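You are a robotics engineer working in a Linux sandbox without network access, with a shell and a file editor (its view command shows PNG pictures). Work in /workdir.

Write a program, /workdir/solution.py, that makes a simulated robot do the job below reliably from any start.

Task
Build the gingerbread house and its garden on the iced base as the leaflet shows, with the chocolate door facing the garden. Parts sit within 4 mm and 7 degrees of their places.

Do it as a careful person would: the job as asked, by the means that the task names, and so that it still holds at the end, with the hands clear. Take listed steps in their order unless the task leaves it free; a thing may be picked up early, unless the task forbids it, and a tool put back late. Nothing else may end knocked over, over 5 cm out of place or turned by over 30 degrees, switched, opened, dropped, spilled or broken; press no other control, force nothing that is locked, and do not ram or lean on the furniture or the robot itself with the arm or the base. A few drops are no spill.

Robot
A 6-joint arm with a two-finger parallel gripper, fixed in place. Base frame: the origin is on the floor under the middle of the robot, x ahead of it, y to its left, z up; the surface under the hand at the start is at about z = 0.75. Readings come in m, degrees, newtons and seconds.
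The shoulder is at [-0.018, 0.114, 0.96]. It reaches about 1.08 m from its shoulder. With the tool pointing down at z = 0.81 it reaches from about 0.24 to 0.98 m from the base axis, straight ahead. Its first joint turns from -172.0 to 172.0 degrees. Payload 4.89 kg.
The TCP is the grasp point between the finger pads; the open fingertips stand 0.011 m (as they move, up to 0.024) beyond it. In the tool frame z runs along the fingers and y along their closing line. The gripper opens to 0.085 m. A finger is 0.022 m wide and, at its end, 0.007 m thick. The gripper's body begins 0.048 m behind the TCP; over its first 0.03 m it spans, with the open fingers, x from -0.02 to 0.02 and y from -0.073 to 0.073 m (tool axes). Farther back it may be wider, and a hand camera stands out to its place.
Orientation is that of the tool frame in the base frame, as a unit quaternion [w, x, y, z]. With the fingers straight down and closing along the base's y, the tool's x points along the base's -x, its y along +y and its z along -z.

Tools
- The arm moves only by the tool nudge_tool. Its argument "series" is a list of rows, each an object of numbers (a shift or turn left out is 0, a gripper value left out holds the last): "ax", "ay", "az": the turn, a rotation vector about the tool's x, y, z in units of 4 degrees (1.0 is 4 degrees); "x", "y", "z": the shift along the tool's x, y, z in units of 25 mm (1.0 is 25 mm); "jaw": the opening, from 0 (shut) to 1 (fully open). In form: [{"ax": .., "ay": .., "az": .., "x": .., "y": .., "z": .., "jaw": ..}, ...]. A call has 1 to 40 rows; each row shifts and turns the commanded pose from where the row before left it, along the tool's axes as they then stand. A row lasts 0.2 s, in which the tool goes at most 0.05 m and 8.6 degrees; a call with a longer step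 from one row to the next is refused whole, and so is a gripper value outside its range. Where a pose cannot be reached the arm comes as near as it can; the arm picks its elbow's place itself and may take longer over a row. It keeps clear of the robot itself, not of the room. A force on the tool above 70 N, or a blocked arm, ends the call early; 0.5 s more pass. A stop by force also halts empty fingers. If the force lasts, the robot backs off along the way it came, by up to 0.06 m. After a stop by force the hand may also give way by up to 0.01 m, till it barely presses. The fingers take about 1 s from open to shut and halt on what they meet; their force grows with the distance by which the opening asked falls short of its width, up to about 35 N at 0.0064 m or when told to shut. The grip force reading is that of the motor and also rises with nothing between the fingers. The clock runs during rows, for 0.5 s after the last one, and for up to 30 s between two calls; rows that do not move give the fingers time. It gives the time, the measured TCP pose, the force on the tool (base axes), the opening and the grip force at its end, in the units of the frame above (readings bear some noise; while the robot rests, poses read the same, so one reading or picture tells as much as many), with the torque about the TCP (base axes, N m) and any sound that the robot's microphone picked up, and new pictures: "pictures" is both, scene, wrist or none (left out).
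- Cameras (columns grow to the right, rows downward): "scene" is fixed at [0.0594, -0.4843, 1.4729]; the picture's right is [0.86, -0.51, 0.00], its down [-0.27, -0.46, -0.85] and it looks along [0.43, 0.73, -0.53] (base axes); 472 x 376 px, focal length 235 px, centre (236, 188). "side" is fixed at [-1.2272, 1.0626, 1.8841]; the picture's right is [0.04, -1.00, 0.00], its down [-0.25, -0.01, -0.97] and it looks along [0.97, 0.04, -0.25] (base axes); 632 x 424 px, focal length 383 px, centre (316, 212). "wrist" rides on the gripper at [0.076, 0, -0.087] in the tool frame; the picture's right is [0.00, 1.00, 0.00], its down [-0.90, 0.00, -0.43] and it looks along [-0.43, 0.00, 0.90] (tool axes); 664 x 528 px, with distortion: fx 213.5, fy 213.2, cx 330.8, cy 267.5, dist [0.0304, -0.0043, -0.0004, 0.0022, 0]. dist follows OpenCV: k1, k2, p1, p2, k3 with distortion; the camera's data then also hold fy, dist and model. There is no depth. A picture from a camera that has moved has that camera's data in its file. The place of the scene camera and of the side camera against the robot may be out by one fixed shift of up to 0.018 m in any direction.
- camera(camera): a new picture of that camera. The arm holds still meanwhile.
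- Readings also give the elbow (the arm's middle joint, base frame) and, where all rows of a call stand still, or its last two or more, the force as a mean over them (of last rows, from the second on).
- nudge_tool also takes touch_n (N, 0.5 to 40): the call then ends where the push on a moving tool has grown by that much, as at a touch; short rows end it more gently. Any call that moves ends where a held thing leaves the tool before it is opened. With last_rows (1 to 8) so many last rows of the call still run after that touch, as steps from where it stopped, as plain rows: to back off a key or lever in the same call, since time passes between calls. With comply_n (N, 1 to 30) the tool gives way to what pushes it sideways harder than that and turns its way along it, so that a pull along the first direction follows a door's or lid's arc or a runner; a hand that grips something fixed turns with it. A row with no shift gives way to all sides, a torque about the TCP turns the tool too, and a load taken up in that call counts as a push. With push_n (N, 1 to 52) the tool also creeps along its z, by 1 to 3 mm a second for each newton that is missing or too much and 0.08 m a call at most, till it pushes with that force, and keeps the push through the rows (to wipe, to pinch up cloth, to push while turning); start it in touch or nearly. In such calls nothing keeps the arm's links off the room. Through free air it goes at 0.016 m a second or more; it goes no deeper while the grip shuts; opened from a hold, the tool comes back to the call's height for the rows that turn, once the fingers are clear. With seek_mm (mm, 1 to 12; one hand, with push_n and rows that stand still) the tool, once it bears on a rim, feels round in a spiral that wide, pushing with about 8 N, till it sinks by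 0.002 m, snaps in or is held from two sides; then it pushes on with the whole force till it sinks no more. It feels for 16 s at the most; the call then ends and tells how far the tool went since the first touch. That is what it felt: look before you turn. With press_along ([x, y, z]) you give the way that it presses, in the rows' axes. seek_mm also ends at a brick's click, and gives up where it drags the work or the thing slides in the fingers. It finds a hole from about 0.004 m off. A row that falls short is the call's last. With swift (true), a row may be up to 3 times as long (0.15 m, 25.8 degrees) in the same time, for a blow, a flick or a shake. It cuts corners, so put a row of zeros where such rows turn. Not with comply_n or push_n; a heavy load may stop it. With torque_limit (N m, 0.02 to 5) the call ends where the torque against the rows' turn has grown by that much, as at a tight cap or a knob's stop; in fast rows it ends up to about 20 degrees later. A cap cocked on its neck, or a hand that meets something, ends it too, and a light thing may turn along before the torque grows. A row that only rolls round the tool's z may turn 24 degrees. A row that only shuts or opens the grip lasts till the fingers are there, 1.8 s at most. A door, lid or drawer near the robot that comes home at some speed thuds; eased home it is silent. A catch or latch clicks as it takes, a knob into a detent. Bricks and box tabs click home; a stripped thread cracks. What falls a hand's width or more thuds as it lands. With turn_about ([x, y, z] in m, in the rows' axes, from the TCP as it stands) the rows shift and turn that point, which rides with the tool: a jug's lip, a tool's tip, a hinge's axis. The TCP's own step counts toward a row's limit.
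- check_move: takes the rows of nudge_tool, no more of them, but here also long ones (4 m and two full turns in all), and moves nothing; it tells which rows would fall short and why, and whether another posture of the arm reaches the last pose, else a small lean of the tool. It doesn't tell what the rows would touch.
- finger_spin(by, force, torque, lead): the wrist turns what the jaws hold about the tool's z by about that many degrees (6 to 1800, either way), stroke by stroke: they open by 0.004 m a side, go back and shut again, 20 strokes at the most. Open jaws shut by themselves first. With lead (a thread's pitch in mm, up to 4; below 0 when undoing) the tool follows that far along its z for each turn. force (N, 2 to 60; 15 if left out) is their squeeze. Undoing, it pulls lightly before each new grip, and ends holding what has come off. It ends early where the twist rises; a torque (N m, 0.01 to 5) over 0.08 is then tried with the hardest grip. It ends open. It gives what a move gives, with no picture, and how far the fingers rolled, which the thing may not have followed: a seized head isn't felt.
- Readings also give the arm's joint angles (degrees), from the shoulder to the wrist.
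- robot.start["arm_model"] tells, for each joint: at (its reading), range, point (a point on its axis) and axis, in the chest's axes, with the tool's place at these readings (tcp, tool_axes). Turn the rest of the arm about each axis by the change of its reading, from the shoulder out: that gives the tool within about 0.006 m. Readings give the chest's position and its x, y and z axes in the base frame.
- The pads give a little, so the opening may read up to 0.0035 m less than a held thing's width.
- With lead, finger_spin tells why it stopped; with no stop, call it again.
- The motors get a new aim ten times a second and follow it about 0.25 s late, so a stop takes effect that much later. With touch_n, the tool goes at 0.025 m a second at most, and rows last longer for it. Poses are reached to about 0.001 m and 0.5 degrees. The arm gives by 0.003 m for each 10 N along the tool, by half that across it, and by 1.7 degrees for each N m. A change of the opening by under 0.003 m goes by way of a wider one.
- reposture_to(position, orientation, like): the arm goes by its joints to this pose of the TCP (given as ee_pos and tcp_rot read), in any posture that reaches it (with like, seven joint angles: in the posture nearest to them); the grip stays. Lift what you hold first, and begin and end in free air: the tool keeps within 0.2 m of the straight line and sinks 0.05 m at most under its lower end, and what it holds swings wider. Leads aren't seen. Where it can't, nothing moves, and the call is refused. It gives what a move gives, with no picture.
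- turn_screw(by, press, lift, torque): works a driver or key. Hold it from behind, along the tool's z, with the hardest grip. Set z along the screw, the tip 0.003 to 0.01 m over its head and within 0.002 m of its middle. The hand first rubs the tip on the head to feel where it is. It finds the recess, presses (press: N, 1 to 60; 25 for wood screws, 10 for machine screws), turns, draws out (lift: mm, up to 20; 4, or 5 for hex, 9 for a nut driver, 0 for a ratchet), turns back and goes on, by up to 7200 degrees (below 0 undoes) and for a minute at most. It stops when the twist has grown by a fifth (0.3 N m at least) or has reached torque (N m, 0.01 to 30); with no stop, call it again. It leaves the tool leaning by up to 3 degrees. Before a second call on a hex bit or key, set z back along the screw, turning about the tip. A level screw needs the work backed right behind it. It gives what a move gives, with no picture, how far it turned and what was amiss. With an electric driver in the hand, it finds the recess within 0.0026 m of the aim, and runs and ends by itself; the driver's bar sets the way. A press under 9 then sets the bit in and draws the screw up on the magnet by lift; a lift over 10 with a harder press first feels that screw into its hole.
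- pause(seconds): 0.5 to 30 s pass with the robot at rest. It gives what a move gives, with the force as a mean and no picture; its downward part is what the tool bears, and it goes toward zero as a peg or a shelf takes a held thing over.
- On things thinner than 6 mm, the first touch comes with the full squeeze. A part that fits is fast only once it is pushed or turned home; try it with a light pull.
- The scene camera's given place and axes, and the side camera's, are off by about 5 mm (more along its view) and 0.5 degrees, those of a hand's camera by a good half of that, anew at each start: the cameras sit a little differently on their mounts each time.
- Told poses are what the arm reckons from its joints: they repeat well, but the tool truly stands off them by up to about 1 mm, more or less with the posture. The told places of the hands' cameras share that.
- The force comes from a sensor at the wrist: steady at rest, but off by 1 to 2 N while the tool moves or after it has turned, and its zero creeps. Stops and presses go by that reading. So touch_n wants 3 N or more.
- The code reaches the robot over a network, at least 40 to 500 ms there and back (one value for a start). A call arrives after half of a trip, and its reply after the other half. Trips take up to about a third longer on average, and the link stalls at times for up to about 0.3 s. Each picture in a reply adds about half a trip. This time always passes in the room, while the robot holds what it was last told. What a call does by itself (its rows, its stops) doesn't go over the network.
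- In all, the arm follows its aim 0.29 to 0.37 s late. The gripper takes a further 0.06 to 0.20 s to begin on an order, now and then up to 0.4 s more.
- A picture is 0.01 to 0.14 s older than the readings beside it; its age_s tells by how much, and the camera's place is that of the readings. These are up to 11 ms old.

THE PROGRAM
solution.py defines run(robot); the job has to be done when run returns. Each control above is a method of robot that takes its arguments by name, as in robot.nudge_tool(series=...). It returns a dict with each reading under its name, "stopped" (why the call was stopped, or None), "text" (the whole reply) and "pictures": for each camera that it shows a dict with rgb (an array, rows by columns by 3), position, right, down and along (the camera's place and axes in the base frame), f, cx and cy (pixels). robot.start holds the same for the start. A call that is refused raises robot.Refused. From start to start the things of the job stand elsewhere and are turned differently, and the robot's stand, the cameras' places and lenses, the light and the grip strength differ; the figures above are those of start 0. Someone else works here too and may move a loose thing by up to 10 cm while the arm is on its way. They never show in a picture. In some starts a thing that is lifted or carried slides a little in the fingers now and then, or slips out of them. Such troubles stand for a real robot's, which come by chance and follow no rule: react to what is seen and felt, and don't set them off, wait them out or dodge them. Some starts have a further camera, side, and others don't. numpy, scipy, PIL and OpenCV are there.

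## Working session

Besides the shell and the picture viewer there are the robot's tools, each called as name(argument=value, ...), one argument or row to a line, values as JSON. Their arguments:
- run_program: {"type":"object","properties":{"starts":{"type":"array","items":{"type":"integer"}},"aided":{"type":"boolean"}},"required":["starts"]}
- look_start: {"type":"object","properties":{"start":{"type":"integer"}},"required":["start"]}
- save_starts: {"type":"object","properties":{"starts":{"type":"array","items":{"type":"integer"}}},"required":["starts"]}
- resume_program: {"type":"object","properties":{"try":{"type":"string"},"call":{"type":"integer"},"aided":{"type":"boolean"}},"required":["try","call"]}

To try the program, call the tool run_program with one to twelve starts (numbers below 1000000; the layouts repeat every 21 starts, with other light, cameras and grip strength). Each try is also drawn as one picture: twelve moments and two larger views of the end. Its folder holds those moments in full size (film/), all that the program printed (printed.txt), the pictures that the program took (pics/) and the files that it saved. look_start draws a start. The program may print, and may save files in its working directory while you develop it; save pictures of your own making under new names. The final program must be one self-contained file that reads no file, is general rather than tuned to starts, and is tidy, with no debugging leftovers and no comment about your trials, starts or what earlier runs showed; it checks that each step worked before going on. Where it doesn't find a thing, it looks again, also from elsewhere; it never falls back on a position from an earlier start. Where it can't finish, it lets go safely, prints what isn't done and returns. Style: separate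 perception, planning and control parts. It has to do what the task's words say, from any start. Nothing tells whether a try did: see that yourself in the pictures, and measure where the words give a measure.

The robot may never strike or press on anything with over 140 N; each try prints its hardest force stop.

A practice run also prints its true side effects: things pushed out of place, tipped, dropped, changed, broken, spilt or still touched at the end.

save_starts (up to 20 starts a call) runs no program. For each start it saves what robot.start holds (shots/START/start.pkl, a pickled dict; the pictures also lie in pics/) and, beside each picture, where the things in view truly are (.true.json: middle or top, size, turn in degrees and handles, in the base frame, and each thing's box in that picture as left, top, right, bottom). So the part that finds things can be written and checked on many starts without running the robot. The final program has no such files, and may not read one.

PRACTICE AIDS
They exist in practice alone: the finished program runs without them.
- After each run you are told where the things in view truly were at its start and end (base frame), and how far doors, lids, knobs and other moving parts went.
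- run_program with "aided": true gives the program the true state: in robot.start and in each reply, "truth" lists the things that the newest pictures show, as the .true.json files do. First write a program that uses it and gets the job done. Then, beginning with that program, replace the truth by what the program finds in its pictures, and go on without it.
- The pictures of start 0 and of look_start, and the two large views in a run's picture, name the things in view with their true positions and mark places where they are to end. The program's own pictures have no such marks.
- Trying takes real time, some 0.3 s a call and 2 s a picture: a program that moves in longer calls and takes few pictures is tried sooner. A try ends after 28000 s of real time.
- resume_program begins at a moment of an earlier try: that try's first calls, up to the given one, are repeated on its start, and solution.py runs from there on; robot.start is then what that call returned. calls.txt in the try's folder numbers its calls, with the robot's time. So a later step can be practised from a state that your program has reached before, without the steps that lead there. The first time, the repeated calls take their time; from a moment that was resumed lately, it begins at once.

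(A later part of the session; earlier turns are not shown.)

```bash
cd /workdir; cat src/35_parts.py
```

```text
# ---------------------------------------------------------------------------------------- the parts

def likeness(colours, tint):
    """How well the colours match a tint, given as shares of red and green (0 to 1)."""
    shares = (colours[..., :2] + 1) / (colours.sum(-1, keepdims=True) + 3)
    grey = np.array([1 / 3, 1 / 3])
    way = np.subtract(tint, grey)
    depth = (shares - grey) @ way / (way @ way)
    aside = np.abs(cross2(shares - grey, way)) / (way @ way) / np.maximum(depth, 0.5)
    return np.clip((depth - 0.5) / 0.25, 0, 1) * np.clip((0.3 - aside) / 0.12, 0, 1)


def traces(shot, shape, pose, others, grazing=0.2):
    """The contour samples of a shape that show in the shot, in the shape's frame."""
    contours = shape.contours(apply(inv(pose), shot.eye), grazing)
    seen = shot.sees(apply(pose, contours[0] + 0.3 * MM * contours[2]), [(shape, pose), *others])
    return [column[seen] for column in contours]


def flanks(shot, points, along, out, poses, reach):
    """For each pose, the colours just inside and just outside the contour samples."""
    placed = apply(poses, points)
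    pixels, normals = shot.normals(placed, apply(poses, points + along) - placed)
    outward = shot.project(apply(poses, points + out * 0.1 * MM)) - pixels
    normals *= np.sign((outward * normals).sum(-1, keepdims=True)) * reach
    return shot.sample(pixels - normals), shot.sample(pixels + normals)


def contrast(a, b):
    return np.tanh(np.abs(a - b).sum(-1) / (0.15 * (a + b).sum(-1) + 15))


def refine(shots, shape, place, start, slack, others):
    """Fits the numbers v of the pose place(v) to nearby edges; also gives the share of the rim that they bear out.

    A seventh number is the swell: by how many millimetres the shape looks larger all round than it is."""
    def misfit(v):
        pose = place(v)
        return np.concatenate([((shot.project(apply(pose, points + v[6] * MM * out)) - found) * normals).sum(1)
                               for shot, points, out, found, normals, _ in matches])

    v = start
    for reach in (3, 2, 1.5):
        pose, matches, expected = place(v), [], 0
        for shot in shots:
            points, along, out, rim = traces(shot, shape, pose, others)
            if len(points) < 4:
                continue
            pixels, normals = shot.normals(apply(pose, points + v[6] * MM * out), along @ pose[:3, :3].T)
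            found, strength = shot.find_edges(pixels, normals, reach)
            matches.append((shot, *(column[strength > 2.5] for column in (points, out, found, normals, rim))))
            expected += rim.sum()
        if expected < 4:
            return v, 0.0
        v = solve(misfit, v, np.r_[slack, 0.3], reach / 4)
    return v, ((np.abs(misfit(v)) < 0.8) & np.concatenate([match[-1] for match in matches])).sum() / expected


def tinted(shot, kind, pose, others):
    """The share of the part's visible rim that has the kind's tint."""
    *samples, rim = traces(shot, kind.shape, pose, others)
    if rim.sum() < 4:
        return 0.0
    return likeness(flanks(shot, *samples, pose[None], 2.5)[0][0, rim], kind.tint).mean()


def fit(shots, kind, guess, slack, others=(), pivot=None):
    """The pose of a part near a guess and how well the shots bear it out (0 to 1).

    `slack` is how far the pose may be off, as six numbers in the axes of `pivot` (the part's own if left out)."""
    pivot = guess if pivot is None else pivot
    slack, rest = np.array(slack, float), inv(pivot) @ guess
    place = lambda v: pivot @ step(v) @ rest

    def merits(moves, reach):
        total = np.zeros(len(moves))
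        for shot in shots:
            points, along, out, rim = traces(shot, kind.shape, pivot @ moves[0] @ rest, others)
            if len(points):
                inner, outer = flanks(shot, points + swell * MM * out, along, out, pivot @ moves @ rest, reach)
                colouring = likeness(inner, kind.tint) - 0.5 * likeness(outer, kind.tint)
                total += (contrast(inner, outer) + 0.5 * rim * colouring).sum(1)
        return total

    swell = 0.0
    for _ in range(2):
        v, support = refine(shots, kind.shape, place, np.r_[hunt(merits, slack), swell], slack, others)
        if abs(v[6] - swell) < 0.25:
            break
        swell = v[6]
    return place(v), support * min(1.0, max(tinted(shot, kind, place(v), others) for shot in shots) / 0.3)


def level_at(kind, pose):
    return shift(*(pose @ kind.shape.middle)[:3, 3])


def aim_stick(shots, middle, tilts, others):
    """The pose of a pop with its ball at `middle`, and how clearly the shots show its stick (0 to 1).

    Unless it stands in a socket, the stick is sought at these tilts, as a white ridge of the right length."""
    standing = in_socket(middle, others[0][1])
    if standing is not None:
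        return standing, 1.0
    tilts, bearings = np.radians(grid(tilts, np.arange(0, 360, 1.5))).T
    ways = np.c_[np.sin(tilts) * np.cos(bearings), np.sin(tilts) * np.sin(bearings), -np.cos(tilts)]
    lengths = np.r_[np.linspace(15, 47, 14), 53, 55, 57] * MM
    axis, on_stick = middle + ways[:, None] * lengths[:, None], lengths < STICK
    ridge, count = 0, 0
    for shot in shots:
        across, pixels = unit(np.cross(ways[:, None], axis - shot.eye)) * MM, shot.project(axis)
        covered = shot.mask([(BALL.shape, shift(*middle)), *others[2:]], 0)
        seen = shot.framed(pixels) & (shot.sample(pixels, covered, cv2.INTER_NEAREST) == 0)
        profile = np.array([shot.sample(shot.project(axis + side * across)) + 1 for side in (-4.5, -3, -1, 0, 1, 3, 4.5)])
        tint = np.abs(profile[3] / profile[3].mean(-1, keepdims=True) - [1.02, 1, 0.97]).sum(-1)
        light = np.log(profile.mean(-1))
        rise = light[[2, 4]].mean(0) + light[2:5].max(0) - 2 * np.maximum(light[:2].min(0), light[5:].min(0))
        ridge += (np.tanh(np.maximum(rise, 0) / 0.35) * np.clip(1.5 - 6 * tint, 0, 1) * seen) @ np.where(on_stick, 1, -1)
        count += seen[:, on_stick].sum(1)
    clearness = ridge / np.maximum(count, 7 * len(shots))
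    best = np.argmax(clearness - 0.3 * np.abs(ways[:, 2] + POP_LYING[2, 2]))
    return shift(*middle) @ swing([0, 0, -1], ways[best]), min(1.0, clearness[best] / 0.3)


def confirm(shot, kind, pose, others):
    """The pose of a resting part that is expected at `pose`, and how well the shot bears it out."""
    body = BALL if kind is POP else kind
    slack, pivot = (kind.stray, pose) if stands(pose) else ((2, 2, 0.6, 0.6, 0.6, 2), level_at(body, pose))
    found, support = fit([shot], body, pose, slack, others, pivot)
    if support < 0.75:
        wider = fit([shot], body, pose, np.multiply(slack, [3.5, 2.5, 1, 1, 1, 2.5]), others, pivot)
        found, support = max((found, support), wider, key=lambda entry: entry[1])
    if kind is POP:
        found, clearness = aim_stick([shot], found[:3, 3], [angle_between(pose[:3, 2], [0, 0, 1])], others)
        support *= clearness
    return settled(kind, found), support


def door_strength(shot, pose, others):
    """How much less red than its surroundings a gable's -y face is where a door would be (0 to 1)."""
    def redness(xs):
        points = apply(pose, grid(xs, [-6], np.arange(12, 31, 3)) * MM)
        points = points[shot.sees(points, others)]
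        if len(points) < 9:
            return np.nan
        colours = shot.sample(shot.project(points))
        return np.median((colours[:, 0] - colours[:, 2]) / (colours.sum(1) + 10))

    flanking = redness([-32, -29, -26, -23, 23, 26, 29, 32])
    return np.nan_to_num(1 - redness(np.arange(-8, 9, 2)) / flanking) if flanking > 0.15 else 0.0


# --------------------------------------------------------------------------------- parts gone astray

def find_balls(shot):
    """Rough middles of the cake pops' balls in the shot, from their sizes in it."""
    pink = (likeness(cv2.GaussianBlur(shot.rgb, (0, 0), 1), POP.tint) > 0.4).astype(np.uint8)
    pink = cv2.morphologyEx(pink, cv2.MORPH_OPEN, np.ones((5, 5), np.uint8))
    middles = []
    for blob in cv2.findContours(pink, cv2.RETR_EXTERNAL, cv2.CHAIN_APPROX_NONE)[0]:
        rays = shot.rays(blob[:, 0])
        facing = swing([0, 0, 1], rays.mean(0))
        flat = (apply(inv(facing), rays)[:, :2] * 1000).astype(np.float32)
        middle, radius = cv2.minEnclosingCircle(flat)
        if cv2.contourArea(flat) > 0.45 * np.pi * radius ** 2:
            ray = apply(facing, unit(np.array([*middle, 1000])))
            middles.append(shot.eye + ray * BALL_RADIUS / (radius / 1000 + 0.3 / shot.focal[0]))
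    return [middle for middle in middles if -0.05 < middle[2] < 0.07]


def locate_pop(shots, middle, others):
    """The pose of a resting pop whose ball is near `middle`, and how well the shots bear it out."""
    near = [ball for shot in shots[1:] for ball in spot_part(shot, POP, others) if np.linalg.norm(ball - middle) < 0.06]
    sight = swing([0, 0, 1], unit(middle - shots[0].eye))
    fits = [fit(shots, BALL, shift(*ball), (3, 3, 8, 0.01, 0.01, 0.01), others, shift(*ball) @ sight)
            for ball in [middle, *near[:2]]]
    showing = lambda pose: sum(len(traces(shot, BALL.shape, pose, others)[0]) for shot in shots)
    pose, support = max(fits, key=lambda found: found[1] * showing(found[0]))
    if not TABLE < pose[2, 3] < STICK:
        return pose, 0.0
    pose, clearness = aim_stick(shots, pose[:3, 3], np.arange(19, 113, 3), others)
    return pose, support * clearness


def evidence(shot, kind, others):
    """For each pixel: 1 where it has the kind's tint and no known thing explains it, -1 where it lacks it, else 0."""
    blurred = cv2.GaussianBlur(shot.rgb, (0, 0), 1)
    tint = (likeness(blurred, kind.tint) > 0.5).astype(np.uint8)
    unknown = shot.mask([thing for thing in others if thing[0] not in (BASE, FIXTURES)], 2)
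    if kind is FENCE:        # it has the colour of the table
        places = shot.ground(grid(*map(np.arange, tint.shape))[:, ::-1], BOARD)
        unknown |= (np.abs(places[:, :2] - [0, -0.02]) > [0.376, 0.166]).any(1).reshape(tint.shape)
    explained = unknown
    if kind is CANDY:        # it may lie on the roof, where only the knobs have its colour
        explained = shot.mask([(KNOB if shape is ROOF.shape else shape, pose) for shape, pose in others
                               if shape in (ROOF.shape, POP.shape)], 3)
    gaps = cv2.getStructuringElement(cv2.MORPH_ELLIPSE, (19, 19) if kind is CANDY else (5, 5))
    tint = binary_fill_holes(cv2.morphologyEx(tint * (1 - explained), cv2.MORPH_CLOSE, gaps))
    return np.where(tint, 1, unknown - 1.0).astype(np.float32)


def spot_part(shot, kind, others):
    """Rough places where the shot may show a part of this kind that is not among the others."""
    if kind is POP:
        known = [pose[:3, 3] - shot.eye for shape, pose in others if shape is POP.shape]
        return [middle for middle in find_balls(shot)
                if all(np.linalg.norm(np.cross(ball, unit(middle - shot.eye))) > BALL_RADIUS for ball in known)]
    blobs = cv2.morphologyEx((evidence(shot, kind, others) > 0).astype(np.uint8), cv2.MORPH_OPEN, np.ones((3, 3), np.uint8))
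    _, _, stats, middles = cv2.connectedComponentsWithStats(blobs)
    order = [i + 1 for i in np.argsort(-stats[1:, cv2.CC_STAT_AREA])[:2] if stats[i + 1, cv2.CC_STAT_AREA] > 120]
    sights = [np.vstack([shot.ground(middles[i], level) for level in np.arange(MM, 0.12, 5 * MM)]) for i in order]
    places = [sight[shot.past_fingers().sees(sight, others).argmax()] for sight in sights]
    return [place for place in places if (np.abs(place[:2]) < [0.45, 0.27]).all()]


def silhouette_poses(shots, kind, middle, others):
    """Distinct poses near `middle` in which the part best covers the evidence of the shots."""
    random, centred = np.random.default_rng(0), inv(kind.shape.middle)
    points, areas = np.vstack([solid.patches(kind.shape.size / 9) for solid in kind.shape.solids]).swapaxes(0, 1)
    maps = [evidence(shot, kind, others) for shot in shots]

    def merits(poses, blur):
        placed = apply(poses @ centred, points).astype(np.float32)
        normals, total = apply(poses @ centred, points + areas) - placed, 0
        for shot, signs in zip(shots, maps):
            sight = shot.eye - placed
            spans = np.maximum((sight * normals).sum(-1), 0) / (sight ** 2).sum(-1) ** 1.5
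            total += (spans * shot.sample(shot.project(placed), cv2.GaussianBlur(signs, (0, 0), blur))).sum(1)
        sunk = np.maximum(BOARD - 3 * MM - placed[..., 2].min(1), 0)
        return total - np.abs(total) * sunk / 0.05

    starts = steps(np.c_[random.normal(0, 18, (3000, 3)) + [0, 0, 10], np.zeros((3000, 3))])
    starts[:, :3, :3] = Rotation.random(len(starts), random_state=0).as_matrix()
    stances = [*kind.stances, turn(x=180)]
    for pose in starts[::2]:
        pose[:3, :3] = (turn(z=random.uniform(0, 360)) @ stances[random.integers(len(stances))])[:3, :3]
    starts = shift(*middle) @ starts
    elite = starts[np.argsort(-merits(starts, 5))[:96]]
    for count, scatter in zip((96, 96, 48, 48, 24, 24, 24, 12, 12, 12), np.geomspace(10, 1.2, 10)):
        moves = random.normal(0, scatter, (count, 30, 6)) * [0.6, 0.6, 0.6, 1, 1, 1] * (np.arange(30) > 0)[:, None]
        tries = np.repeat(elite[:count], 30, 0) @ steps(moves.reshape(-1, 6))
        merit = merits(tries, 0.5 + scatter / 3).reshape(count, 30)
        elite = tries[np.arange(count) * 30 + merit.argmax(1)][np.argsort(-merit.max(1))]
    twins = [np.eye(4), turn(z=180)]
    distinct = []
    for pose in [*elite[:1], elite[0] @ turn(x=180), elite[0] @ turn(y=180), *elite[1:]]:
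        if all(apart(pose @ twin, other)[1] > 15 for other in distinct for twin in twins):
            distinct.append(pose)
    return [pose @ centred for pose in distinct[:4]]


def locate_part(shots, kind, middle, others):
    """The pose of a part that lies anyhow near `middle`, and how well the shots bear it out."""
    if kind is POP:
        pose, support = locate_pop(shots, middle, others)
    else:
        pose, support = max((fit(shots, kind, guess, (2.5, 2.5, 5, 4, 4, 3), others, level_at(kind, guess))
                             for guess in silhouette_poses(shots, kind, middle, others)), key=lambda found: found[1])
    return settled(kind, pose), support


# ---------------------------------------------------------------------------------- the part in hand

class Tracing:
    """The edges of a held part as one shot shows them.  Of a plate that is seen edge-on, only those across it count."""

    def __init__(self, shot, kind, held):
        self.kind, pose, shot = kind, shot.tool @ held, shot.past_fingers()
        points, along, _, _ = traces(shot, kind.shape, pose, [(FIXTURES, np.eye(4))], 0.02)
        placed = apply(pose, points)
        found, strength = shot.find_edges(*shot.normals(placed, along @ pose[:3, :3].T), 6 if kind is ROOF else 2.5)
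        placed = shot.eye + shot.rays(found) * np.linalg.norm(placed - shot.eye, axis=1, keepdims=True)
        self.points, self.along = apply(inv(pose), placed), along
        first, second = likeness(self.flanks(shot, pose[None], 2.5)[:, 0], kind.tint)
        along = self.along = along * np.where(first >= second, 1, -1)[:, None]
        inner = np.minimum(first, second) > 0.6        # whether the part shows on both sides
        keep = (strength > 2) & (np.maximum(first, second) > 0.6)
        if kind in PLATES and abs(held[1, 1]) > 0.9:
            pixels, normals = self.pixels(shot, pose)
            inner |= ~shot.sees(shot.eye + shot.rays(pixels - 2.5 * normals), [(kind.shape, pose)])
            keep &= np.abs(along[:, 1]) > 0.9
        self.points, self.along, self.inner = self.points[keep], along[keep], inner[keep]
        self.learn_shading(shot, pose)

    def pixels(self, shot, poses):
        placed = apply(poses, self.points)
        return shot.normals(placed, apply(poses, self.points + self.along) - placed)

    def flanks(self, shot, poses, reach):
        pixels, normals = self.pixels(shot, poses)
        return shot.sample([pixels + reach * normals, pixels - reach * normals])

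    def learn_shading(self, shot, pose):
        first, second = np.log(self.flanks(shot, pose[None], 1.5)[:, 0] + 8).mean(-1)
        self.shading = np.tanh((first - second) / 0.05)

    def agreement(self, shot, poses, reach=1.5):
        """For each pose, how well the shot shows the edges there (0 to 1)."""
        first, second = np.log(self.flanks(shot, poses, reach) + 8)
        sides = self.flanks(shot, poses, reach + 1)
        (on, off), black = likeness(sides, self.kind.tint), sides[1].sum(-1) < 50
        inner = np.tanh((first - second).mean(-1) / 0.07) * self.shading * np.maximum(off, black)
        outer = np.tanh(np.linalg.norm(first - second, axis=-1) / 0.35) * (1 - off / 2)
        return (on * np.where(self.inner, inner, outer)).sum(1) / (np.where(self.inner, self.shading ** 2, 1).sum() + 1e-6)

    def search(self, shot, pose, pivot, slack):
        """The pose near the given one that agrees best; `slack` is in the axes of `pivot`."""
        rest = inv(pivot) @ pose
        v = hunt(lambda moves, reach: 30 * self.agreement(shot, pivot @ moves @ rest, reach), slack, 4000)
        pixels, normals = self.pixels(shot, pivot @ step(v) @ rest)
        found, strength = shot.find_edges(pixels, normals, 2)
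        misfit = lambda v: ((self.pixels(shot, pivot @ step(v) @ rest)[0] - found) * normals).sum(1)[strength > 2]
        return pivot @ step(solve(misfit, v, slack, 0.5)) @ rest

    def follow(self, shot, held):
        """The part's pose in the tool frame, and how well the shot bears it out.

        The simplest account is believed unless another is clearly better: the part has not moved; it has sunk; it
        has moved anyhow."""
        pads, pose = shot.tool @ shift(z=12 * MM), shot.tool @ held
        best = held, self.agreement(shot, pose[None])[0]
        for pivot, slack in (shift(*pads[:3, 3]), (0.1, 0.1, 10, 0.01, 0.01, 0.01)), (pads, self.kind.slide):
            if best[1] < 0.7:
                slid = self.search(shot, pose, pivot, np.array(slack))
                support = self.agreement(shot, slid[None])[0]
                note("   follow", round(best[1], 2), six(inv(pads) @ slid @ inv(held) @ shift(z=12*MM)), round(support, 2))
                if support > best[1] + 0.2:
                    best = inv(shot.tool) @ slid, support
        if best[1] > 0.5:
            self.learn_shading(shot, shot.tool @ best[0])
        return best


def follow_pop(others, shot, held):
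    """Like Tracing.follow.  A ball shows too little of its distance to be followed freely, so the accounts are: the
    pop has slid along its stick and swung sideways; it has also sunk."""
    shot = shot.past_fingers(gripper(0.026))
    best = held, fit([shot], HELD_POP, shot.tool @ held, [0.01] * 6, others)[1]
    for way, sideways, gain in ((held[:3, 2], 4, 0.08), (shot.tool[2, :3], 0.5, 0.12)):
        pivot = shot.tool @ shift(*held[:3, 3]) @ turn(y=bearing(way[[2, 0]]))
        pose, support = fit([shot], HELD_POP, shot.tool @ best[0], (0.2, 0.2, 4, sideways, 0.5, 0.01), others, pivot)
        note("   follow", round(best[1], 2), six(inv(shot.tool @ best[0]) @ pose), round(support, 2))
        if support > best[1] + gain:
            best = inv(shot.tool) @ pose, support
    return best
```

```bash
cd /workdir; cat src/60_job.py
```

```text
# ============================================================================================= job

SWEEP = [(0.2, -0.11), (0.17, 0.08), (0.02, -0.15), (-0.22, -0.11), (-0.22, 0.08), (0.32, -0.13), (0, 0.1), (-0.36, -0.05)]
OVERVIEW = hand(0, 0.02, 0.18, 90, -10), hand(-0.05, -0.09, 0.12, 90, 10), hand(0.05, -0.09, 0.12, 90, 10)


@dataclass
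class Hold:
    """The part in the hand.  Its `pose` stays the one that it was taken from."""
    part: Part
    plan: Plan
    held: np.ndarray     # its pose in the tool frame
    follow: Callable     # gives that pose anew from a shot, and how well the shot bears it out

    @property
    def square(self):
        """Whether it is a plate that is held by its faces."""
        return self.part.kind in PLATES and abs(self.plan.grip.tool[1, 1]) > 0.9

    @property
    def loose(self):
        """Whether it has moved too far in the fingers to be set into its place."""
        slide = shift(z=-12 * MM) @ self.held @ self.plan.grip.tool @ shift(z=12 * MM)
        distance, angle = apart(slide, np.eye(4))
        if self.part.kind is POP:
            (x, _, z), taken = self.held[:3, 3] / MM, inv(self.plan.grip.tool)[2, 3] / MM
            return abs(x) > 8 or z > max(fingertip(0.023) / MM - 4.5, taken + 1.5) or angle > 12
        return distance > 8.5 * MM or angle > 8 or self.square and (abs(slide[0, 3]) > 3 * MM or angle > 1.5)


class Job:
    def __init__(self, robot):
        self.arm, self.parts = Arm(robot), leaflet()
        self.base, self.hold, self.door_found = np.eye(4), None, False

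    def things(self, *but):
        but = [*but, self.hold and self.hold.part]
        return [(BASE, self.base), (FIXTURES, np.eye(4)),
                *[(part.kind.shape, part.pose) for part in self.parts if not part.missing and part not in but]]

    def planner(self, *but):
        return Planner(self.arm.kinematics, self.arm.rig.kit, self.things(*but))

    def travel(self, goal, opening):
        """Takes the empty hand past everything to the goal, and a picture there."""
        arm = self.arm
        route = self.planner().route(arm.pose, goal, round(max(arm.opening, opening), 3))
        if not arm.move(*route, stride=0.045, opening=opening, look=True):
            raise Trouble("the arm was stopped on its way")
        return arm.shot()

    def route_for(self, pose, clearance):
        arm, hold = self.arm, self.hold
        load = apply(hold.held, hold.part.kind.shape.skin)
        return self.planner().route(arm.pose, pose @ inv(hold.held), round(arm.opening, 3), load, clearance)

    def carry(self, pose):
        """Takes the held part to this pose: low, slowly, and with a look at it every few centimetres."""
        hold, clearance = self.hold, 4.5 * MM
        for _ in range(6):
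            held = hold.held
            for leg in legs(self.route_for(pose, clearance), 0.04 if hold.square else 0.1):
                arrived = self.arm.move(*leg, stride=0.012, touch_n=5, look=True)
                self.feel()
                if not arrived or hold.held is not held:
                    break
            else:
                return
            clearance += 3 * MM * (hold.held is held)
        raise Trouble("it could not be carried there")

    def look(self, view):
        return self.travel(self.planner().viewpoint(view), 0.04)

    # ------------------------------------------------------------------------------------- finding

    def find_base(self):
        """Finds the iced base and calibrates the camera on it."""
        arm = self.arm
        sweep = [hand(*apply(turn(z=way), [reach, 0, BASE_HEIGHT + 0.3]), way, 15)
                 for reach in (0.48, 0.38) for way in (25, -15, 60)]
        for view in [None, *sweep]:
            if view is not None:
                arm.move(inv(arm.rig.kit) @ view, look=True)
            base, score = spot_base(arm.shot())
            note("spot", score)
            if score < 0.65:
                continue
            arm.rig.kit = arm.rig.kit @ base
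            arm.move(raised(hand(0, 0.02, 0, 90, -15), arm.pose[2, 3]), hand(0, 0.02, 0.2, 90, -15), look=True)
            base, score = spot_base(arm.shot())
            note("spot", score)
            if score < 0.75:
                continue
            arm.rig.kit = arm.rig.kit @ base
            shots = []
            for close in (hand(0.05, -0.01, 0.11, 0, -10), hand(0, 0.04, 0.08, 90, -20), hand(0, -0.02, 0.12, 90, 20),
                          hand(-0.05, -0.01, 0.11, 180, -10)):
                arm.move(close, look=True)
                shots.append(arm.shot())
            rig, share = calibrate(shots, arm.rig)
            note("calibrate", six(rig.kit), six(inv(CAMERA_MOUNT) @ rig.mount), rig.gain, share)
            if share > 0.7:
                arm.rig = rig
                return
            arm.move(hand(0, 0, 0.3, 90))
        raise Hopeless("the iced base was not found")

    def follow_base(self, shot):
        """The base's pose in this shot, if it shows.  Where it has been pushed, the parts on it have gone along."""
        load = [(self.hold.part.kind.shape, shot.tool @ self.hold.held)] if self.hold else []
        base, share = follow_base(shot, self.base, self.things()[1:] + load)
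        note("   register", six(base), share)
        if share < 0.55:
            return None
        if np.dot(apart(base, self.base), [1, 2 * MM]) > 1.5 * MM:
            level = shift(*base[:2, 3]) @ turn(z=bearing(base[:3, 0]))
            for part in self.parts:
                if part.seated:
                    part.pose = level @ inv(self.base) @ part.pose
            self.base = level
        return base

    def search(self, part):
        """Looks for a missing part: first where it was last, then all over the board."""
        kind, rejected = part.kind, []
        height = max(0.09, kind.shape.size + 0.01)
        for x, y in [part.pose[:2, 3], *SWEEP] * 2:
            with suppress(Trouble):
                wide = self.look(hand(x, y + 0.02, max(height, 0.14), 90))
                for middle in spot_part(wide, kind, self.things()):
                    if sum(np.linalg.norm(middle - place) < 0.02 for place in rejected) >= 2:
                        continue
                    views = [(-0.05, 0.04, -10), (0.05, 0.04, -10), (0, -0.05, 5)]
                    shots = [self.look(hand(*middle + [dx, dy, height - middle[2] / 2], 90, lean)) for dx, dy, lean in views]
                    pose, support = locate_part([wide, *shots], kind, middle, self.things())
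                    note("search", kind.name, middle * 1000, six(pose), support)
                    if support > 0.6:
                        part.pose, part.missing = pose, False
                        self.door_found &= kind is not GABLE
                        return
                    rejected.append(middle)
        raise Hopeless(f"a {kind.name} was not found")

    def find_door(self, front):
        """Makes `front`, the gable for the garden's side, the one with the door, and its -y face the door's."""
        gables = [part for part in self.parts if part.kind is GABLE and not part.missing and stands(part.pose)]
        for back in (0.0, 0.03):
            for half, gable in product((180, 0), gables):
                pose = gable.pose @ turn(z=half)
                along = min((0, 180), key=lambda way: abs(wrap(bearing(pose[:3, 0]) + way - 90)))
                view = pose @ shift(y=-0.07) @ turn(z=along) @ hand(-0.035 - back, 0, 0.135, 0, 35)
                strength = door_strength(self.look(view), pose, self.things(gable))
                note("door", strength)
                if strength > 0.5:
                    gable.pose, front.pose = front.pose, pose
                    self.door_found = True
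                    return
        front.missing = True
        raise Trouble("its door was not found")

    # ------------------------------------------------------------------------------------ one part

    def approach(self, part):
        """Hovers over the part till it is seen right under the hand; gives the plan for taking it."""
        kind = part.kind
        for _ in range(4):
            planner = self.planner(part)
            plan = planner.take(part, [self.base @ seat for seat in part.seats])
            stroke = planner.shove(part) if plan is None or plan.cost > planner.SHOVE else None
            if stroke:
                self.shove(*stroke)
                break
            if plan is None:
                raise Hopeless("there is no room to grip it")
            shot = self.travel(withdrawn(part.pose @ plan.grip.tool, 0.055), plan.opening)
            pose, support = confirm(shot, kind, part.pose, self.things(part))
            note("fit", kind.name, six(pose), six(inv(part.pose) @ pose), support, "grip", kind.grips.index(plan.grip), plan.opening, plan.cost, None if plan.rest is None else six(plan.rest))
            if support < 0.55:
                break
            (distance, angle), part.pose = apart(pose, part.pose), pose
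            if distance < 4 * MM and angle < 6:
                return plan
        part.missing = True
        raise Trouble("it is not where it was")

    def shove(self, start, end):
        """Pushes gently with the fingertips from one pose to the other."""
        arm = self.arm
        self.travel(withdrawn(start, 0.055), SHOVING)
        if arm.move(start, stride=0.005, touch_n=4):
            arm.move(end, stride=0.002, touch_n=4)
        arm.move(withdrawn(arm.pose, 0.055), stride=0.012)

    def pick(self, part, plan):
        arm, kind, grasp = self.arm, part.kind, part.pose @ plan.grip.tool
        arm.move(withdrawn(grasp, 48 * MM))
        arrived = arm.move(grasp, stride=0.005, touch_n=4) or apart(arm.pose, grasp)[0] < 3 * MM
        if arrived and plan.grip.pinch in (HEAVY, LIGHT):       # a finger that meets a plate too soon can snap it
            arm.align(grasp, np.zeros((1, 3)), grasp[:3, 2])
        if apart(arm.pose, grasp)[0] > 3 * MM or not arm.squeeze(plan.grip.pinch):
            part.failed.append(plan.grip)
            arm.grip(plan.opening)
            arm.move(withdrawn(grasp, 0.055), stride=0.012)
            raise Trouble("the fingers did not get hold of it")
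        shot = arm.shot()
        off = inv(shot.tool) @ grasp
        held = step([off[0, 3] / MM, 0, off[2, 3] / MM, 0, rotvec(off)[1], 0]) @ inv(plan.grip.tool)
        follow = partial(follow_pop, self.things()[:2]) if kind is POP else Tracing(shot, kind, held).follow
        self.hold = Hold(part, plan, held, follow)
        arm.move(*self.planner().lift(kind, part.pose, plan.grip), stride=0.005, swivel=3, touch_n=10, look=True)
        self.feel()

    def watch(self):
        """Follows the carried part where it has slid in the fingers; tells whether it is seen in them."""
        arm, hold = self.arm, self.hold
        hold.held, support = hold.follow(arm.shot(), hold.held)
        arm.lost &= support < 0.6
        return support > 0.4 and not arm.lost

    def feel(self):
        if not self.watch() or self.hold.loose:
            raise Trouble("it has slipped in the fingers")

    def place(self, part):
        """Sets the carried part into its place, feeling about for it if it does not go in at once."""
        arm, hold, kind, planner = self.arm, self.hold, part.kind, self.planner()
        opening = hold.plan.grip.pinch.opening(7)
        seat = inv(self.base) @ planner.seat([self.base @ seat for seat in part.seats], hold.held, opening)
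        self.carry(self.base @ seat @ shift(z=(kind.lead_in + 5) * MM))
        for count in range(4):
            base = self.follow_base(arm.shot())
            if base is None:
                raise Trouble("the base is not where it was")
            goal = base @ seat
            if planner.room(goal @ inv(hold.held), opening) == 0 < planner.room(goal @ hold.plan.grip.tool, opening):
                raise Trouble("it has moved in the fingers, and the hand would hit something")
            above = shift(*part.bias) @ goal @ shift(*nudge(count and part.misses) * kind.leeway * MM, (kind.lead_in + 2.5) * MM)
            arm.align(above @ inv(hold.held), apply(hold.held, kind.feet), -above[:3, 2])
            if self.insert(goal):
                return self.let_go(goal)
            part.misses += 1
            low, high = sorted(apply(arm.pose @ hold.held, kind.feet), key=lambda foot: foot[2])
            if kind in (WALL, FENCE) and high[2] - low[2] > 2 * MM:      # one end has caught on the slot's end
                part.bias = np.clip(part.bias + unit((low - high) * [1, 1, 0]) * 0.5 * MM, -MM, MM)
            arm.advance(above[:3, 2] * (4 * MM - (inv(above) @ arm.pose @ hold.held)[2, 3]), stride=0.01, look=True)
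            self.feel()
        raise Trouble("it does not go into its place")

    def insert(self, goal):
        """Lowers the carried part into its place, a short way at first; tells whether it went in or fell there."""
        arm, hold, kind = self.arm, self.hold, self.hold.part.kind
        start = kind.lead_in + 2.5
        for high, low in pairwise([start, start - 7, 0.3] if start > 9 else [start, 0.3]):
            arm.advance(goal[:3, 2] * (low - high) * MM, stride=0.0015 if high - low < 20 else 0.003, touch_n=5, look=True)
            seen = self.watch()
            if arm.lost:
                break
            errors = (apply(inv(goal) @ arm.pose @ hold.held, kind.feet) - kind.feet) / MM
            note("   seated", six(inv(goal) @ arm.pose @ hold.held), errors.ravel(), seen)
            if not seen or errors[:, 2].max() > low + 2.2 or np.abs(errors[:, :2]).max() > 2.5 + kind.leeway:
                return False
        return True

    def let_go(self, pose):
        """Opens the fingers on the carried part, which is at this pose, and leaves it.

        They only ease off at first, so that they stop it if it starts to tip."""
        hold, self.hold = self.hold, None
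        hold.part.pose = pose
        for play in (2.5, 7):
            self.arm.grip(hold.plan.grip.pinch.opening(play))
        self.arm.move(withdrawn(self.arm.pose, 0.055), stride=0.012, look=True)

    def set_down(self, pose, beyond=MM):
        """Lowers the carried part gently from a little above this pose till it rests, and lets go."""
        arm, aim = self.arm, pose @ inv(self.hold.held)
        arm.move(raised(aim, arm.pose[2, 3]), stride=0.005, touch_n=5)
        for touch in (3, 5):
            if arm.pose[2, 3] > aim[2, 3] + 2 * MM:
                arm.move(shift(z=-beyond) @ aim, stride=0.002, touch_n=touch)
        self.let_go(pose)

    def free_hand(self):
        """Sets the carried part down safely, however it hangs in the fingers.  If it has gone, it counts as missing."""
        arm, hold, part, plan = self.arm, self.hold, self.hold.part, self.hold.plan
        hold.held = inv(plan.grip.tool)
        here = arm.pose @ hold.held
        try:
            if arm.lost:
                raise Trouble("it is gone")
            if np.dot(apart(raised(part.pose, here[2, 3]), here), [1, MM]) < 4 * MM:
                return self.set_down(part.pose)
            pose, beyond = (part.pose if plan.rest is None else plan.rest), MM
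            if hold.square and plan.rest is None:
                pose, beyond = self.planner().landing(part.kind, here, plan.grip), 6 * MM
            elif part.kind is POP and plan.rest is None:
                pose = self.planner().bed(here, plan.grip)
            note("   landing", six(pose))
            if not arm.move(*self.route_for(shift(z=0.025) @ pose, 0.025), stride=0.012, touch_n=8):
                raise Trouble("it could not be carried there")
            self.set_down(pose, beyond)
        except Trouble as trouble:
            note("trouble again:", trouble)
            if not arm.lost:
                lowest = apply(arm.pose @ hold.held, part.kind.shape.skin)[:, 2].min()
                arm.advance([0, 0, BOARD - lowest], stride=0.003, touch_n=3)
            part.missing = True
            self.let_go(arm.pose @ hold.held)

    def sits(self, part):
        """Whether the part is thought to be in its place.  A pop has to stand upright, or it sags further."""
        seats = [self.base @ seat for seat in part.seats]
        if part.kind is POP:
            off = (part.pose - seats[0])[:3, 3] / MM
            return np.linalg.norm(off[:2]) < 1.8 + 0.5 * part.settings and abs(off[2]) < 2.5
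        middle = part.kind.shape.middle
        return any(distance < 3 * MM and angle < 5 for distance, angle in (apart(seat @ middle, part.pose @ middle) for seat in seats))

    def inspect(self, part, shots):
        """Looks at a part that has been let go in its place; it counts as missing if the shots do not show it there."""
        kind = part.kind
        for scale in (1, 3):
            slack = scale * np.array([1.5, 1.5, 0.3, 0.01, 0.01, 0.01] if kind is POP else [0.7] * 6)
            pose, support = fit(shots, SET_BALL if kind is POP else kind, part.pose, slack, self.things(part))
            note("   inspect", kind.name, six(inv(part.pose) @ pose), support)
            if support > 0.6:
                part.pose = pose
                break
        part.seated = support > 0.6 and self.sits(part)
        part.missing = not part.seated

    def install(self, part):
        """Gets one part into its place, from wherever it is or comes to be."""
        for count in range(20):
            try:
                if count:
                    self.follow_base(self.look(hand(*self.base[:2, 3] + [0, -0.02], 0.19, 90, -10)))
                if part.missing:
                    self.search(part)
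                if len(part.seats) == 1 and not self.door_found and stands(part.pose):
                    self.find_door(part)
                if self.sits(part):
                    part.seated = True
                    return
                plan = self.approach(part)
                self.pick(part, plan)
                if plan.rest is not None:
                    self.carry(shift(z=0.008) @ plan.rest)
                    self.set_down(plan.rest)
                    continue
                self.place(part)
                part.settings += 1
                self.inspect(part, [self.arm.shot()])
                if part.seated:
                    return
            except Trouble as trouble:
                note("trouble:", trouble)
                if self.hold:
                    self.free_hand()
        raise Hopeless("it would not go into its place")

    def review(self):
        """Looks over the finished work.  The walls and gables are right if the roof on them is."""
        shots = [self.look(self.base @ view) for view in OVERVIEW]
        self.follow_base(shots[0])
        for part in self.parts:
            if part.kind not in (WALL, GABLE):
                self.inspect(part, shots)

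    def build(self):
        self.find_base()
        for part in self.parts:
            if part.missing:
                self.search(part)
        for _ in range(3):
            for part in self.parts:
                if not part.seated:
                    note("=====", part.kind.name)
                    self.install(part)
            note("===== review")
            self.review()
            if all(part.seated for part in self.parts):
                return
        raise Hopeless("the last look did not show every part in its place")

    def stand_clear(self):
        if self.hold:
            self.free_hand()
        self.arm.move(raised(self.arm.pose, 0.2), touch_n=8)


def run(robot):
    job = Job(robot)
    try:
        job.build()
    except (Trouble, Hopeless) as trouble:
        note("TROUBLE", trouble)
        left = [part.kind.name for part in job.parts if not part.seated]
        print(f"Stopped because {trouble}.  Not in place: {', '.join(left)}.")
    else:
        print("The house and its garden are built.")
    with suppress(Trouble):
        job.stand_clear()
```

```bash
cd /workdir; cat src/20_kit.py; cat dev/ev_hover.py
```

```text
# ======================================================================================== the hand

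FULL_OPENING, SHOVING = 0.085, 0.006     # openings
CAMERA_BODY = Shape(Prism([(37, -145), (37, -120), (62, -92), (91, -78), (106, -112)], -18, 18))
WRIST_JOINT, WRIST_LENGTH = Capsule(130).skin(8 * MM), 0.242
DOWN = turn(y=180)


def hand(x, y, z, heading, lean=0.0):
    """A tool pose.  The camera looks toward `heading`; `lean` swings the fingers that way."""
    return shift(x, y, z) @ turn(z=heading) @ turn(y=-lean) @ DOWN


def heading_of(tool):
    return bearing(-(inv(swing([0, 0, -1], tool[:3, 2])) @ tool)[:3, 0])


def withdrawn(tool, distance):
    """The tool pose from which the fingers come to a grip, and to which they leave it."""
    return shift(z=distance) @ tool if abs(tool[2, 1]) < 0.1 else tool @ shift(z=-distance)


def fingertip(opening):
    """How far the fingertips stand beyond the TCP."""
    return np.sqrt(0.0575 ** 2 - (opening / 2 - 0.0057) ** 2) - 0.033


@lru_cache(None)
def gripper(opening):
    """The gripper's shape in the tool frame."""
    h, t = opening / 2 / MM, fingertip(opening) / MM
    knuckle = np.interp(opening, [0, 0.04, 0.085], [55, 61, 62]), np.interp(opening, [0, 0.085], [-63, -87])
    finger = [(h, t), (h + 8, t), (h + 14, t - 22), (h + 15, t - 37), (h, t - 37)]
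    joint = [(h, t - 37), (h + 20, t - 37), (h + 32, t - 47), (knuckle[0] + 7, knuckle[1] + 3),
             (knuckle[0] + 5, knuckle[1] - 7), (20, -90), (7, -78), (h, t - 50)]
    link = [(h + 1, t - 40), (h + 14, t - 40), (20, -78), (7, -78)]
    prisms = [Prism(ring(0, 0, 78, 12), -190, -66, LYING), block(0, 0, 38, 36, -66, -50),
              block(-48, 0, 21, 44, -135, -85)]
    for side in (-1, 1):
        for outline, half in ((finger, 11), (joint, 14), (link, 19.5)):
            prisms.append(Prism([(side * y, z) for y, z in outline], -half, half, SIDEWAYS))
    return Shape(*prisms)


@dataclass(frozen=True)
class Pinch:
    """How the fingers close on a part.  Lengths are in millimetres."""
    width: float         # of the part there
    asked: float         # the opening to ask for; less could crush the part
    snug: float          # the widest opening at which it is held well
    firm: float = 0.0    # the least grip force, in newtons, with which it is

    def opening(self, play):
        return round(min((self.width + play) * MM, FULL_OPENING), 4)


@dataclass(eq=False)
class Grip:
    """A way to hold a part."""
    tool: np.ndarray     # in the part's frame
    pinch: Pinch
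    cost: float
    final: bool          # whether the part can be set into its place with it


def grip_at(frame, pinch, heading, lean=0, aside=0, depth=0, cost=0.0, final=False):
    """The grip from the frame's +z side whose fingertips end `depth` millimetres past its origin."""
    reach = shift(aside * MM, 0, depth * MM - fingertip(pinch.width * MM))
    return Grip(frame @ hand(0, 0, 0, heading, lean) @ reach, pinch, cost, final)


# ======================================================================================= kit model

BASE_HEIGHT = 0.776                      # of the iced top over the floor, roughly
BOARD, TABLE = -18 * MM, -26 * MM        # in the kit frame
SLOT = -11.4 * MM                        # the floor of the base's slots and holes
ROOM_WALL = 0.44                         # its x in the kit frame
PITCH = 38.0                             # of the roof
BALL_RADIUS, STICK = 12 * MM, 50 * MM    # of a cake pop; the stick is counted from the ball's middle
POP_AXIS = np.linspace(0, [0, 0, -STICK], 27)

BASE = Shape(block(0, 0, 240, 250, -18, 0))
BASE_SLOTS = [oblong(side * x, y, width, length) for side in (-1, 1)
              for x, y, width, length in ((43, 40, 9.1, 126.6), (86, -50, 21.6, 9.1), (62, -103, 61.6, 9.1))]
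BASE_HOLES = [ring(side * 36, -58, 6.8, 8) for side in (-1, 1)]
BASE_PATH = [ring(0, -28 - 24 * k, 15.9, 16) for k in range(4)]
RACKS = -180, -225, -275, -325, 180, 225, 275, 320
POP_STAND = [(x * MM, -50 * MM, -16 * MM) for x in (220, 280)]
POP_HOLES = [(x * MM, -58 * MM, SLOT) for x in (-36, 36)]
FIXTURES = Shape(block(250, -50, 100, 28, -18, -4),
                 *[block(x, y, 8, 6, -18, -4) for x in (205, 295) for y in (-139, -121)],
                 *[block(x + side * 7, 55, 5, 50, -18, -7) for x in RACKS for side in (-1, 1)])
LEAFLET = Shape(Prism([(158, -26), (250, 245), (420, 245), (420, -26)], -300, 300, SIDEWAYS))

UPRIGHT, POP_LYING = np.eye(4), turn(y=-79)
FLAT, ON_END = [turn(x=90), turn(x=-90)], [turn(y=90), turn(y=-90)]


@dataclass(eq=False)
class Kind:
    """A kind of part.  Lengths are in millimetres."""
    name: str
    shape: Shape
    tint: tuple          # its shares of red and green under white light
    grips: list
    stances: list        # how it can rest on a level surface
    lead_in: float       # the way that it goes into its place
    foot: tuple          # a point that has to meet its place exactly, and so has its mirror image
    leeway: float = 0.6  # by how much the foot may miss and yet go in
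    stray: tuple = (4, 2, 0.5, 0.3, 0.3, 1.5)    # how it may be off where it stands: shifts and turns in its own axes
    slide: tuple = (4, 0.05, 4, 0.05, 5, 0.05)   # how it may move in the fingers, in the tool's axes

    @property
    def feet(self):
        return np.multiply(self.foot, [[1, 1, 1], [-1, -1, 1]]) * MM


def on_slope(down, up):
    """The point of a gable that is `down` its slope from the apex and `up` off that slope."""
    c, s = np.cos(np.radians(PITCH)), np.sin(np.radians(PITCH))
    return down * c + up * s, 101 - down * s + up * c


def plate(name, half_outline, tint, faces, tips, edges, stances=(), **more):
    """A flat biscuit.  It is set into its place by its faces, with the fingertips at one of the heights `tips`, the
    lower the better.  Fallen over, it is taken by its `edges`, each given as a point (x, z), the closing line's angle to z there, and the pinch."""
    shape = Shape(Prism(mirrored(half_outline), -4, 4))
    grips = [grip_at(shift(z=tip * MM), faces, heading, cost=(tip - tips[0]) / 2.5, final=True)
             for tip, heading in grid(tips, (0, 180))]
    for way, depth, heading in grid(np.arange(0, 360, 22.5), (30, 20), (0, 180)):
        frame = shape.middle @ turn(y=way)
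        points = apply(inv(frame), shape.skin)
        rim = points[np.abs(points[:, 0]) < 11 * MM, 2].max() / MM
        grips.append(grip_at(frame, faces, heading, depth=depth - rim, cost=7 - depth / 5))
    for rank, ((x, z), way, pinch) in enumerate(edges):
        for face, side, lean, bite, heading in grid((0, 180), (1, -1)[:1 + bool(x)], (-48, -38, 0, 38, 48), (6.3, 4.8, 3.3), (0, 180)):
            if bite > 4 or not lean:
                frame = turn(z=face) @ shift(side * x * MM, 0, z * MM) @ turn(y=side * way) @ turn(x=90) @ shift(z=(4 - bite) * MM)
                grips.append(grip_at(frame, pinch, heading, lean, -11 * np.sign(lean), cost=1 + rank + 4 * (6.3 - bite)))
    return Kind(name, shape, tint, grips, [UPRIGHT, *stances, *FLAT], **more)


def pop_grips(pinch):
    """Grips on the ball.  They are all a little askew to the stick, because a square one holds poorly.

    A lying pop can only be stood up if it is taken aslant from behind, with its stick on the camera's side.  A
    standing one is taken in the same way from any side, which keeps the hand off the house and the trees."""
    bites = [(0, aside, 9, 0.5 + abs(aside) / 4) for aside in (-6, 0, 6)]
    bites += [(side * lean, -side * aside, depth, cost) for side in (-1, 1) for lean, aside, depth, cost in
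              ((22, 4, 7.5, 0.8), (36, 4, 7.5, 0.6), (44, 4, 7.5, 0), (52, 4, 7.5, 1), (44, 0, 4, 9))]
    grips = []
    for heading, side, (skew, price), (lean, aside, depth, cost) in product(
            (0, 180), (-1, 1), ((12, 0.4), (22, 0), (34, 0.8), (46, 2)), bites):
        grip = grip_at(inv(POP_LYING), pinch, heading + side * skew, lean, aside, depth, cost + price)
        x, y, z = apply(inv(grip.tool), POP_AXIS).T / MM
        if not ((np.abs(x) < 13) & (np.abs(y) > 7.5) & (z < fingertip(pinch.width * MM) / MM + 2)).any():
            grips.append(replace(grip, final=heading == 180 and grip.tool[2, 2] < -0.64 and depth > 5))
    return grips + [replace(grip, tool=turn(z=spin) @ grip.tool, cost=grip.cost + 1)
                    for grip in grips if grip.final and grip.cost in (0, 1) for spin in range(15, 360, 15)]


GINGER = 0.51, 0.305
HEAVY, LIGHT, LUG = Pinch(8, 7.75, 8.3, 2.6), Pinch(8, 7.75, 8.3, 1.6), Pinch(13.3, 9.5, 13.6, 5)
WALL = plate("wall", [(61, 0), (62.5, 1.5), (62.5, 73), (49.8, 73), (47.7, 70.5), (47.7, 38), (38.3, 38), (38.3, 70.5), (36.6, 73)],
             GINGER, HEAVY, (33, 40, 46, 50, 55), [((x, 36.5), 0, Pinch(73, 66.5, 73, 2.5)) for x in (24, 0, 56)], ON_END,
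             lead_in=12, foot=(61, 0, 0))
GABLE = plate("gable", [(36, 0), (38.3, 3), (38.3, 28), (47.7, 28), (47.7, 3), (50, 0), (62.5, 0), (62.5, 52.2),
                        on_slope(53.6, 0), on_slope(53.6, 8), on_slope(52.3, 11.7), on_slope(42.5, 11.7), on_slope(40.4, 8),
                        on_slope(40.4, 0), (0, 101)],
              GINGER, HEAVY, (59, 67, 75), [(on_slope(47, 7.5), 90 + PITCH, LUG)], lead_in=62, foot=(43, 0, 0))
TREE = plate("tree", [(10, 0), (10, 19), (26, 19), (12.3, 41), (19.5, 41), (6.3, 61), (12.7, 61), (0, 82)],
             (0.25, 0.475), LIGHT, (55,),
             [((0, z), 90, Pinch(width, width - 3, width, 1.6)) for z, width in ((41, 39), (61, 25.4), (19, 52))],
             lead_in=12, foot=(10, 0, 0))
FENCE = plate("fence", [(28.5, 0), (30, 1.5), (30, 38.5), (24, 45), (18, 38.5), (18, 28), (14, 28), (14, 38.5), (8, 45),
                        (2, 38.5), (2, 28)],
              (0.445, 0.355), LIGHT, (17, 25),
              [((0, 27), 90, Pinch(60, 56.5, 60, 1.6)), ((0, 14), 90, Pinch(60, 56.5, 60, 1.6)),
               *[((x, 22.5), 0, Pinch(45, 42, 45, 1.6)) for x in (0, 16)]], lead_in=12, foot=(29, 0, 0))
PLATES = WALL, GABLE, TREE, FENCE
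KNOB = Shape(Prism(ring(0, 0, 22, 12), 8, 28, LYING))
ROOF = Kind("roof panel", Shape(block(0, 0, 92, 136, 0, 8), rough=KNOB.solids), GINGER,
            [grip_at(shift(z=11 * MM), Pinch(22, 19, 22.6, 3), heading, final=heading % 180 == 90)
             for heading in range(0, 360, 45)],
            [UPRIGHT], lead_in=11, foot=(0, 43, 0), stray=(4, 4, 0.7, 0.3, 0.3, 3), slide=(3, 0.5, 3, 2, 5, 5))
CANDY = Kind("candy stick", Shape(Prism(ring(0, 0, 12), -65, 65)), (0.6, 0.19),
             [grip_at(shift(y=along * MM), Pinch(12, 10.1, 12.3, 1.5), heading, depth=2.5, cost=abs(along) / 8,
                      final=abs(along) <= 35) for along, heading in grid(np.arange(-56, 57, 7), (90, 270))],
             [UPRIGHT], lead_in=4, foot=(0, 20, -6), stray=(4, 4, 0.7, 0.3, 0.01, 3), slide=(6, 0.2, 3, 0.01, 5, 0.5))
POP = Kind("cake pop", Shape(Capsule(24), Capsule(6, 47)), (0.42, 0.26),
           pop_grips(Pinch(23.2, 21.8, 22.5, 0.35)), [POP_LYING], lead_in=12, foot=(0, 0, -50),
           stray=(1.5, 1.5, 0.6, 2, 2, 0.01), leeway=3)
BALL = replace(POP, shape=Shape(Capsule(24)))
HELD_POP = replace(POP, shape=Shape(Capsule(23.2), Capsule(5.8, 47)))      # off the board it looks a little smaller
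SET_BALL = replace(POP, shape=Shape(Capsule(23.5)))


def stands(pose):
    return angle_between(pose[:3, 2], [0, 0, 1]) < 3


def in_socket(middle, base):
    """The pose of a pop with its ball at `middle` if it stands in its stand or in a hole of the base, else None."""
    for socket in [*POP_STAND, *apply(base, POP_HOLES)]:
        if np.linalg.norm(middle - socket - [0, 0, STICK]) < 10 * MM:
            return shift(*socket) @ swing([0, 0, 1], middle - socket) @ shift(z=STICK)
    return None


def settled(kind, pose):
    """A pose as seen, evened out by what is known of how such a part rests."""
    if kind is POP and pose[2, 2] < 0.97:
        pose = pose @ turn(z=bearing(pose[2]))
    if kind is CANDY:        # it is round, so its z is free to point away from what it lies on
        on_roof = 0.05 < pose[2, 3] < 0.104 and abs(pose[2, 1]) < 0.4
        away = turn(y=np.sign(pose[0, 3]) * PITCH * on_roof)[:3, 2] @ pose[:3, :3]
        pose = pose @ turn(y=bearing(away[[2, 0]]))
    if kind is ROOF and pose[2, 2] < 0:      # its outline does not tell which side the knob is on
        pose = pose @ shift(z=8 * MM) @ turn(x=180)
    middle = shift(*(pose @ kind.shape.middle)[:3, 3])
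    for stance in kind.stances:
        up = pose[:3, :3] @ stance[2, :3]
        even = middle @ swing(up, [0, 0, 1]) @ inv(middle) @ pose
        gap = min(apply(even, kind.shape.skin)[:, 2].min() - np.array([TABLE, BOARD, 0]), key=abs)
        if angle_between(up, [0, 0, 1]) < 4 and abs(gap) < 1.5 * MM:
            return shift(z=-gap) @ even
    return pose


@dataclass(eq=False)
class Part:
    """A part, where it is thought to be, and the poses on the base in which it would sit right."""
    kind: Kind
    pose: np.ndarray
    seats: list
    missing: bool = False        # then its pose only tells where to look first
    seated: bool = False
    misses: int = 0              # of its place
    bias: np.ndarray = field(default_factory=lambda: np.zeros(3))    # what they have taught about where to aim
    settings: int = 0            # how often it was let go there
    failed: list = field(default_factory=list)   # the grips that did not hold it


def leaflet():
    """The parts in the order of building.  Their first poses only tell where to look for them."""
    def at(x, y, z, yaw=0):
        return shift(x * MM, y * MM, z * MM) @ turn(z=yaw)

    def spun(seat, count=2):
        return [seat @ turn(z=360 * k / count) for k in range(count)]

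    racks, sides = iter(at(x, 55, -18, 90) for x in RACKS), (1, -1)
    (eave, height), floor = on_slope(47, 0), SLOT / MM
    return [*[Part(WALL, next(racks), spun(at(43 * side, 40, floor, 90))) for side in sides],
            Part(GABLE, next(racks), [at(0, -3, 0)]), Part(GABLE, next(racks), spun(at(0, 83, 0))),
            *[Part(ROOF, at(x, -110, -18), spun(at(eave * side, 40, height) @ turn(y=PITCH * side)))
              for x, side in zip((-195, -320), sides)],
            Part(CANDY, at(250, -130, -6, 90), spun(at(0, 40, 108.8))),
            *[Part(TREE, next(racks), spun(at(-86 * side, -50, floor))) for side in sides],
            *[Part(POP, at(200, -100, 0), spun(shift(*hole) @ shift(z=STICK), 24), missing=True) for hole in POP_HOLES],
            *[Part(FENCE, next(racks), spun(at(-62 * side, -103, floor))) for side in sides]]
from lib import *
import lib,re; lib.note=lambda *a:0
if not os.path.exists('/tmp/hover.pkl'):
    cases=[]
    for d in sorted(glob.glob('/workdir/runs/03[459]_start*')):
        n=0; first=False; r=None
        for l in open(d+'/log.txt'):
            if l.startswith('  #'): n=int(l.split()[0][1:])
            if l.startswith('====='): first=True
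            if l.startswith('fit ') and first:
                first=False; name=l.split()[1]
                v=np.array(re.search(r'\[(.*?)\]',l)[1].split(),float)
                if name in('tree','fence','wall','gable') and abs(v[1]-55)<5:
                    r=r or Run(d); c=r.calls[n]; ps=c['parts']
                    i=min((np.linalg.norm(p[:2,3]*1000-v[:2]),i) for i,p in enumerate(ps) if p is not None)[1]
                    cases.append((d[-12:],n,i,r.reply(n),r.rig.__dict__,ps))
    pickle.dump(cases,open('/tmp/hover.pkl','wb'))
cases=pickle.load(open('/tmp/hover.pkl','rb')); P=leaflet()
def ev(names,step=1):
  for name in names:
    out=[]
    for d,n,i,rep,rig,ps in [c for c in cases if NAMES[c[2]]==name][::step]:
        others=[(BASE,np.eye(4)),(FIXTURES,np.eye(4))]+[(P[k].kind.shape,p) for k,p in enumerate(ps) if p is not None and k!=i]
        pose,s=confirm(Shot(rep,Rig(**rig)),P[i].kind,ps[i],others)
        out.append((pose[0,3]*1000-RACKS[[0,1,2,3,7,8,11,12].index(i)],pose[1,3]*1000-55,s))
    o=np.array(out); print(name,len(o),'across sd %.2f'%o[:,0].std(),'along mean %.2f sd %.2f'%(o[:,1].mean(),o[:,1].std()),np.percentile(o[:,1],[0,10,90,100]),'support',np.percentile(o[:,2],[0,10,50]))
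if __name__=='__main__': ev(sys.argv[1:] or ['tree'])
```

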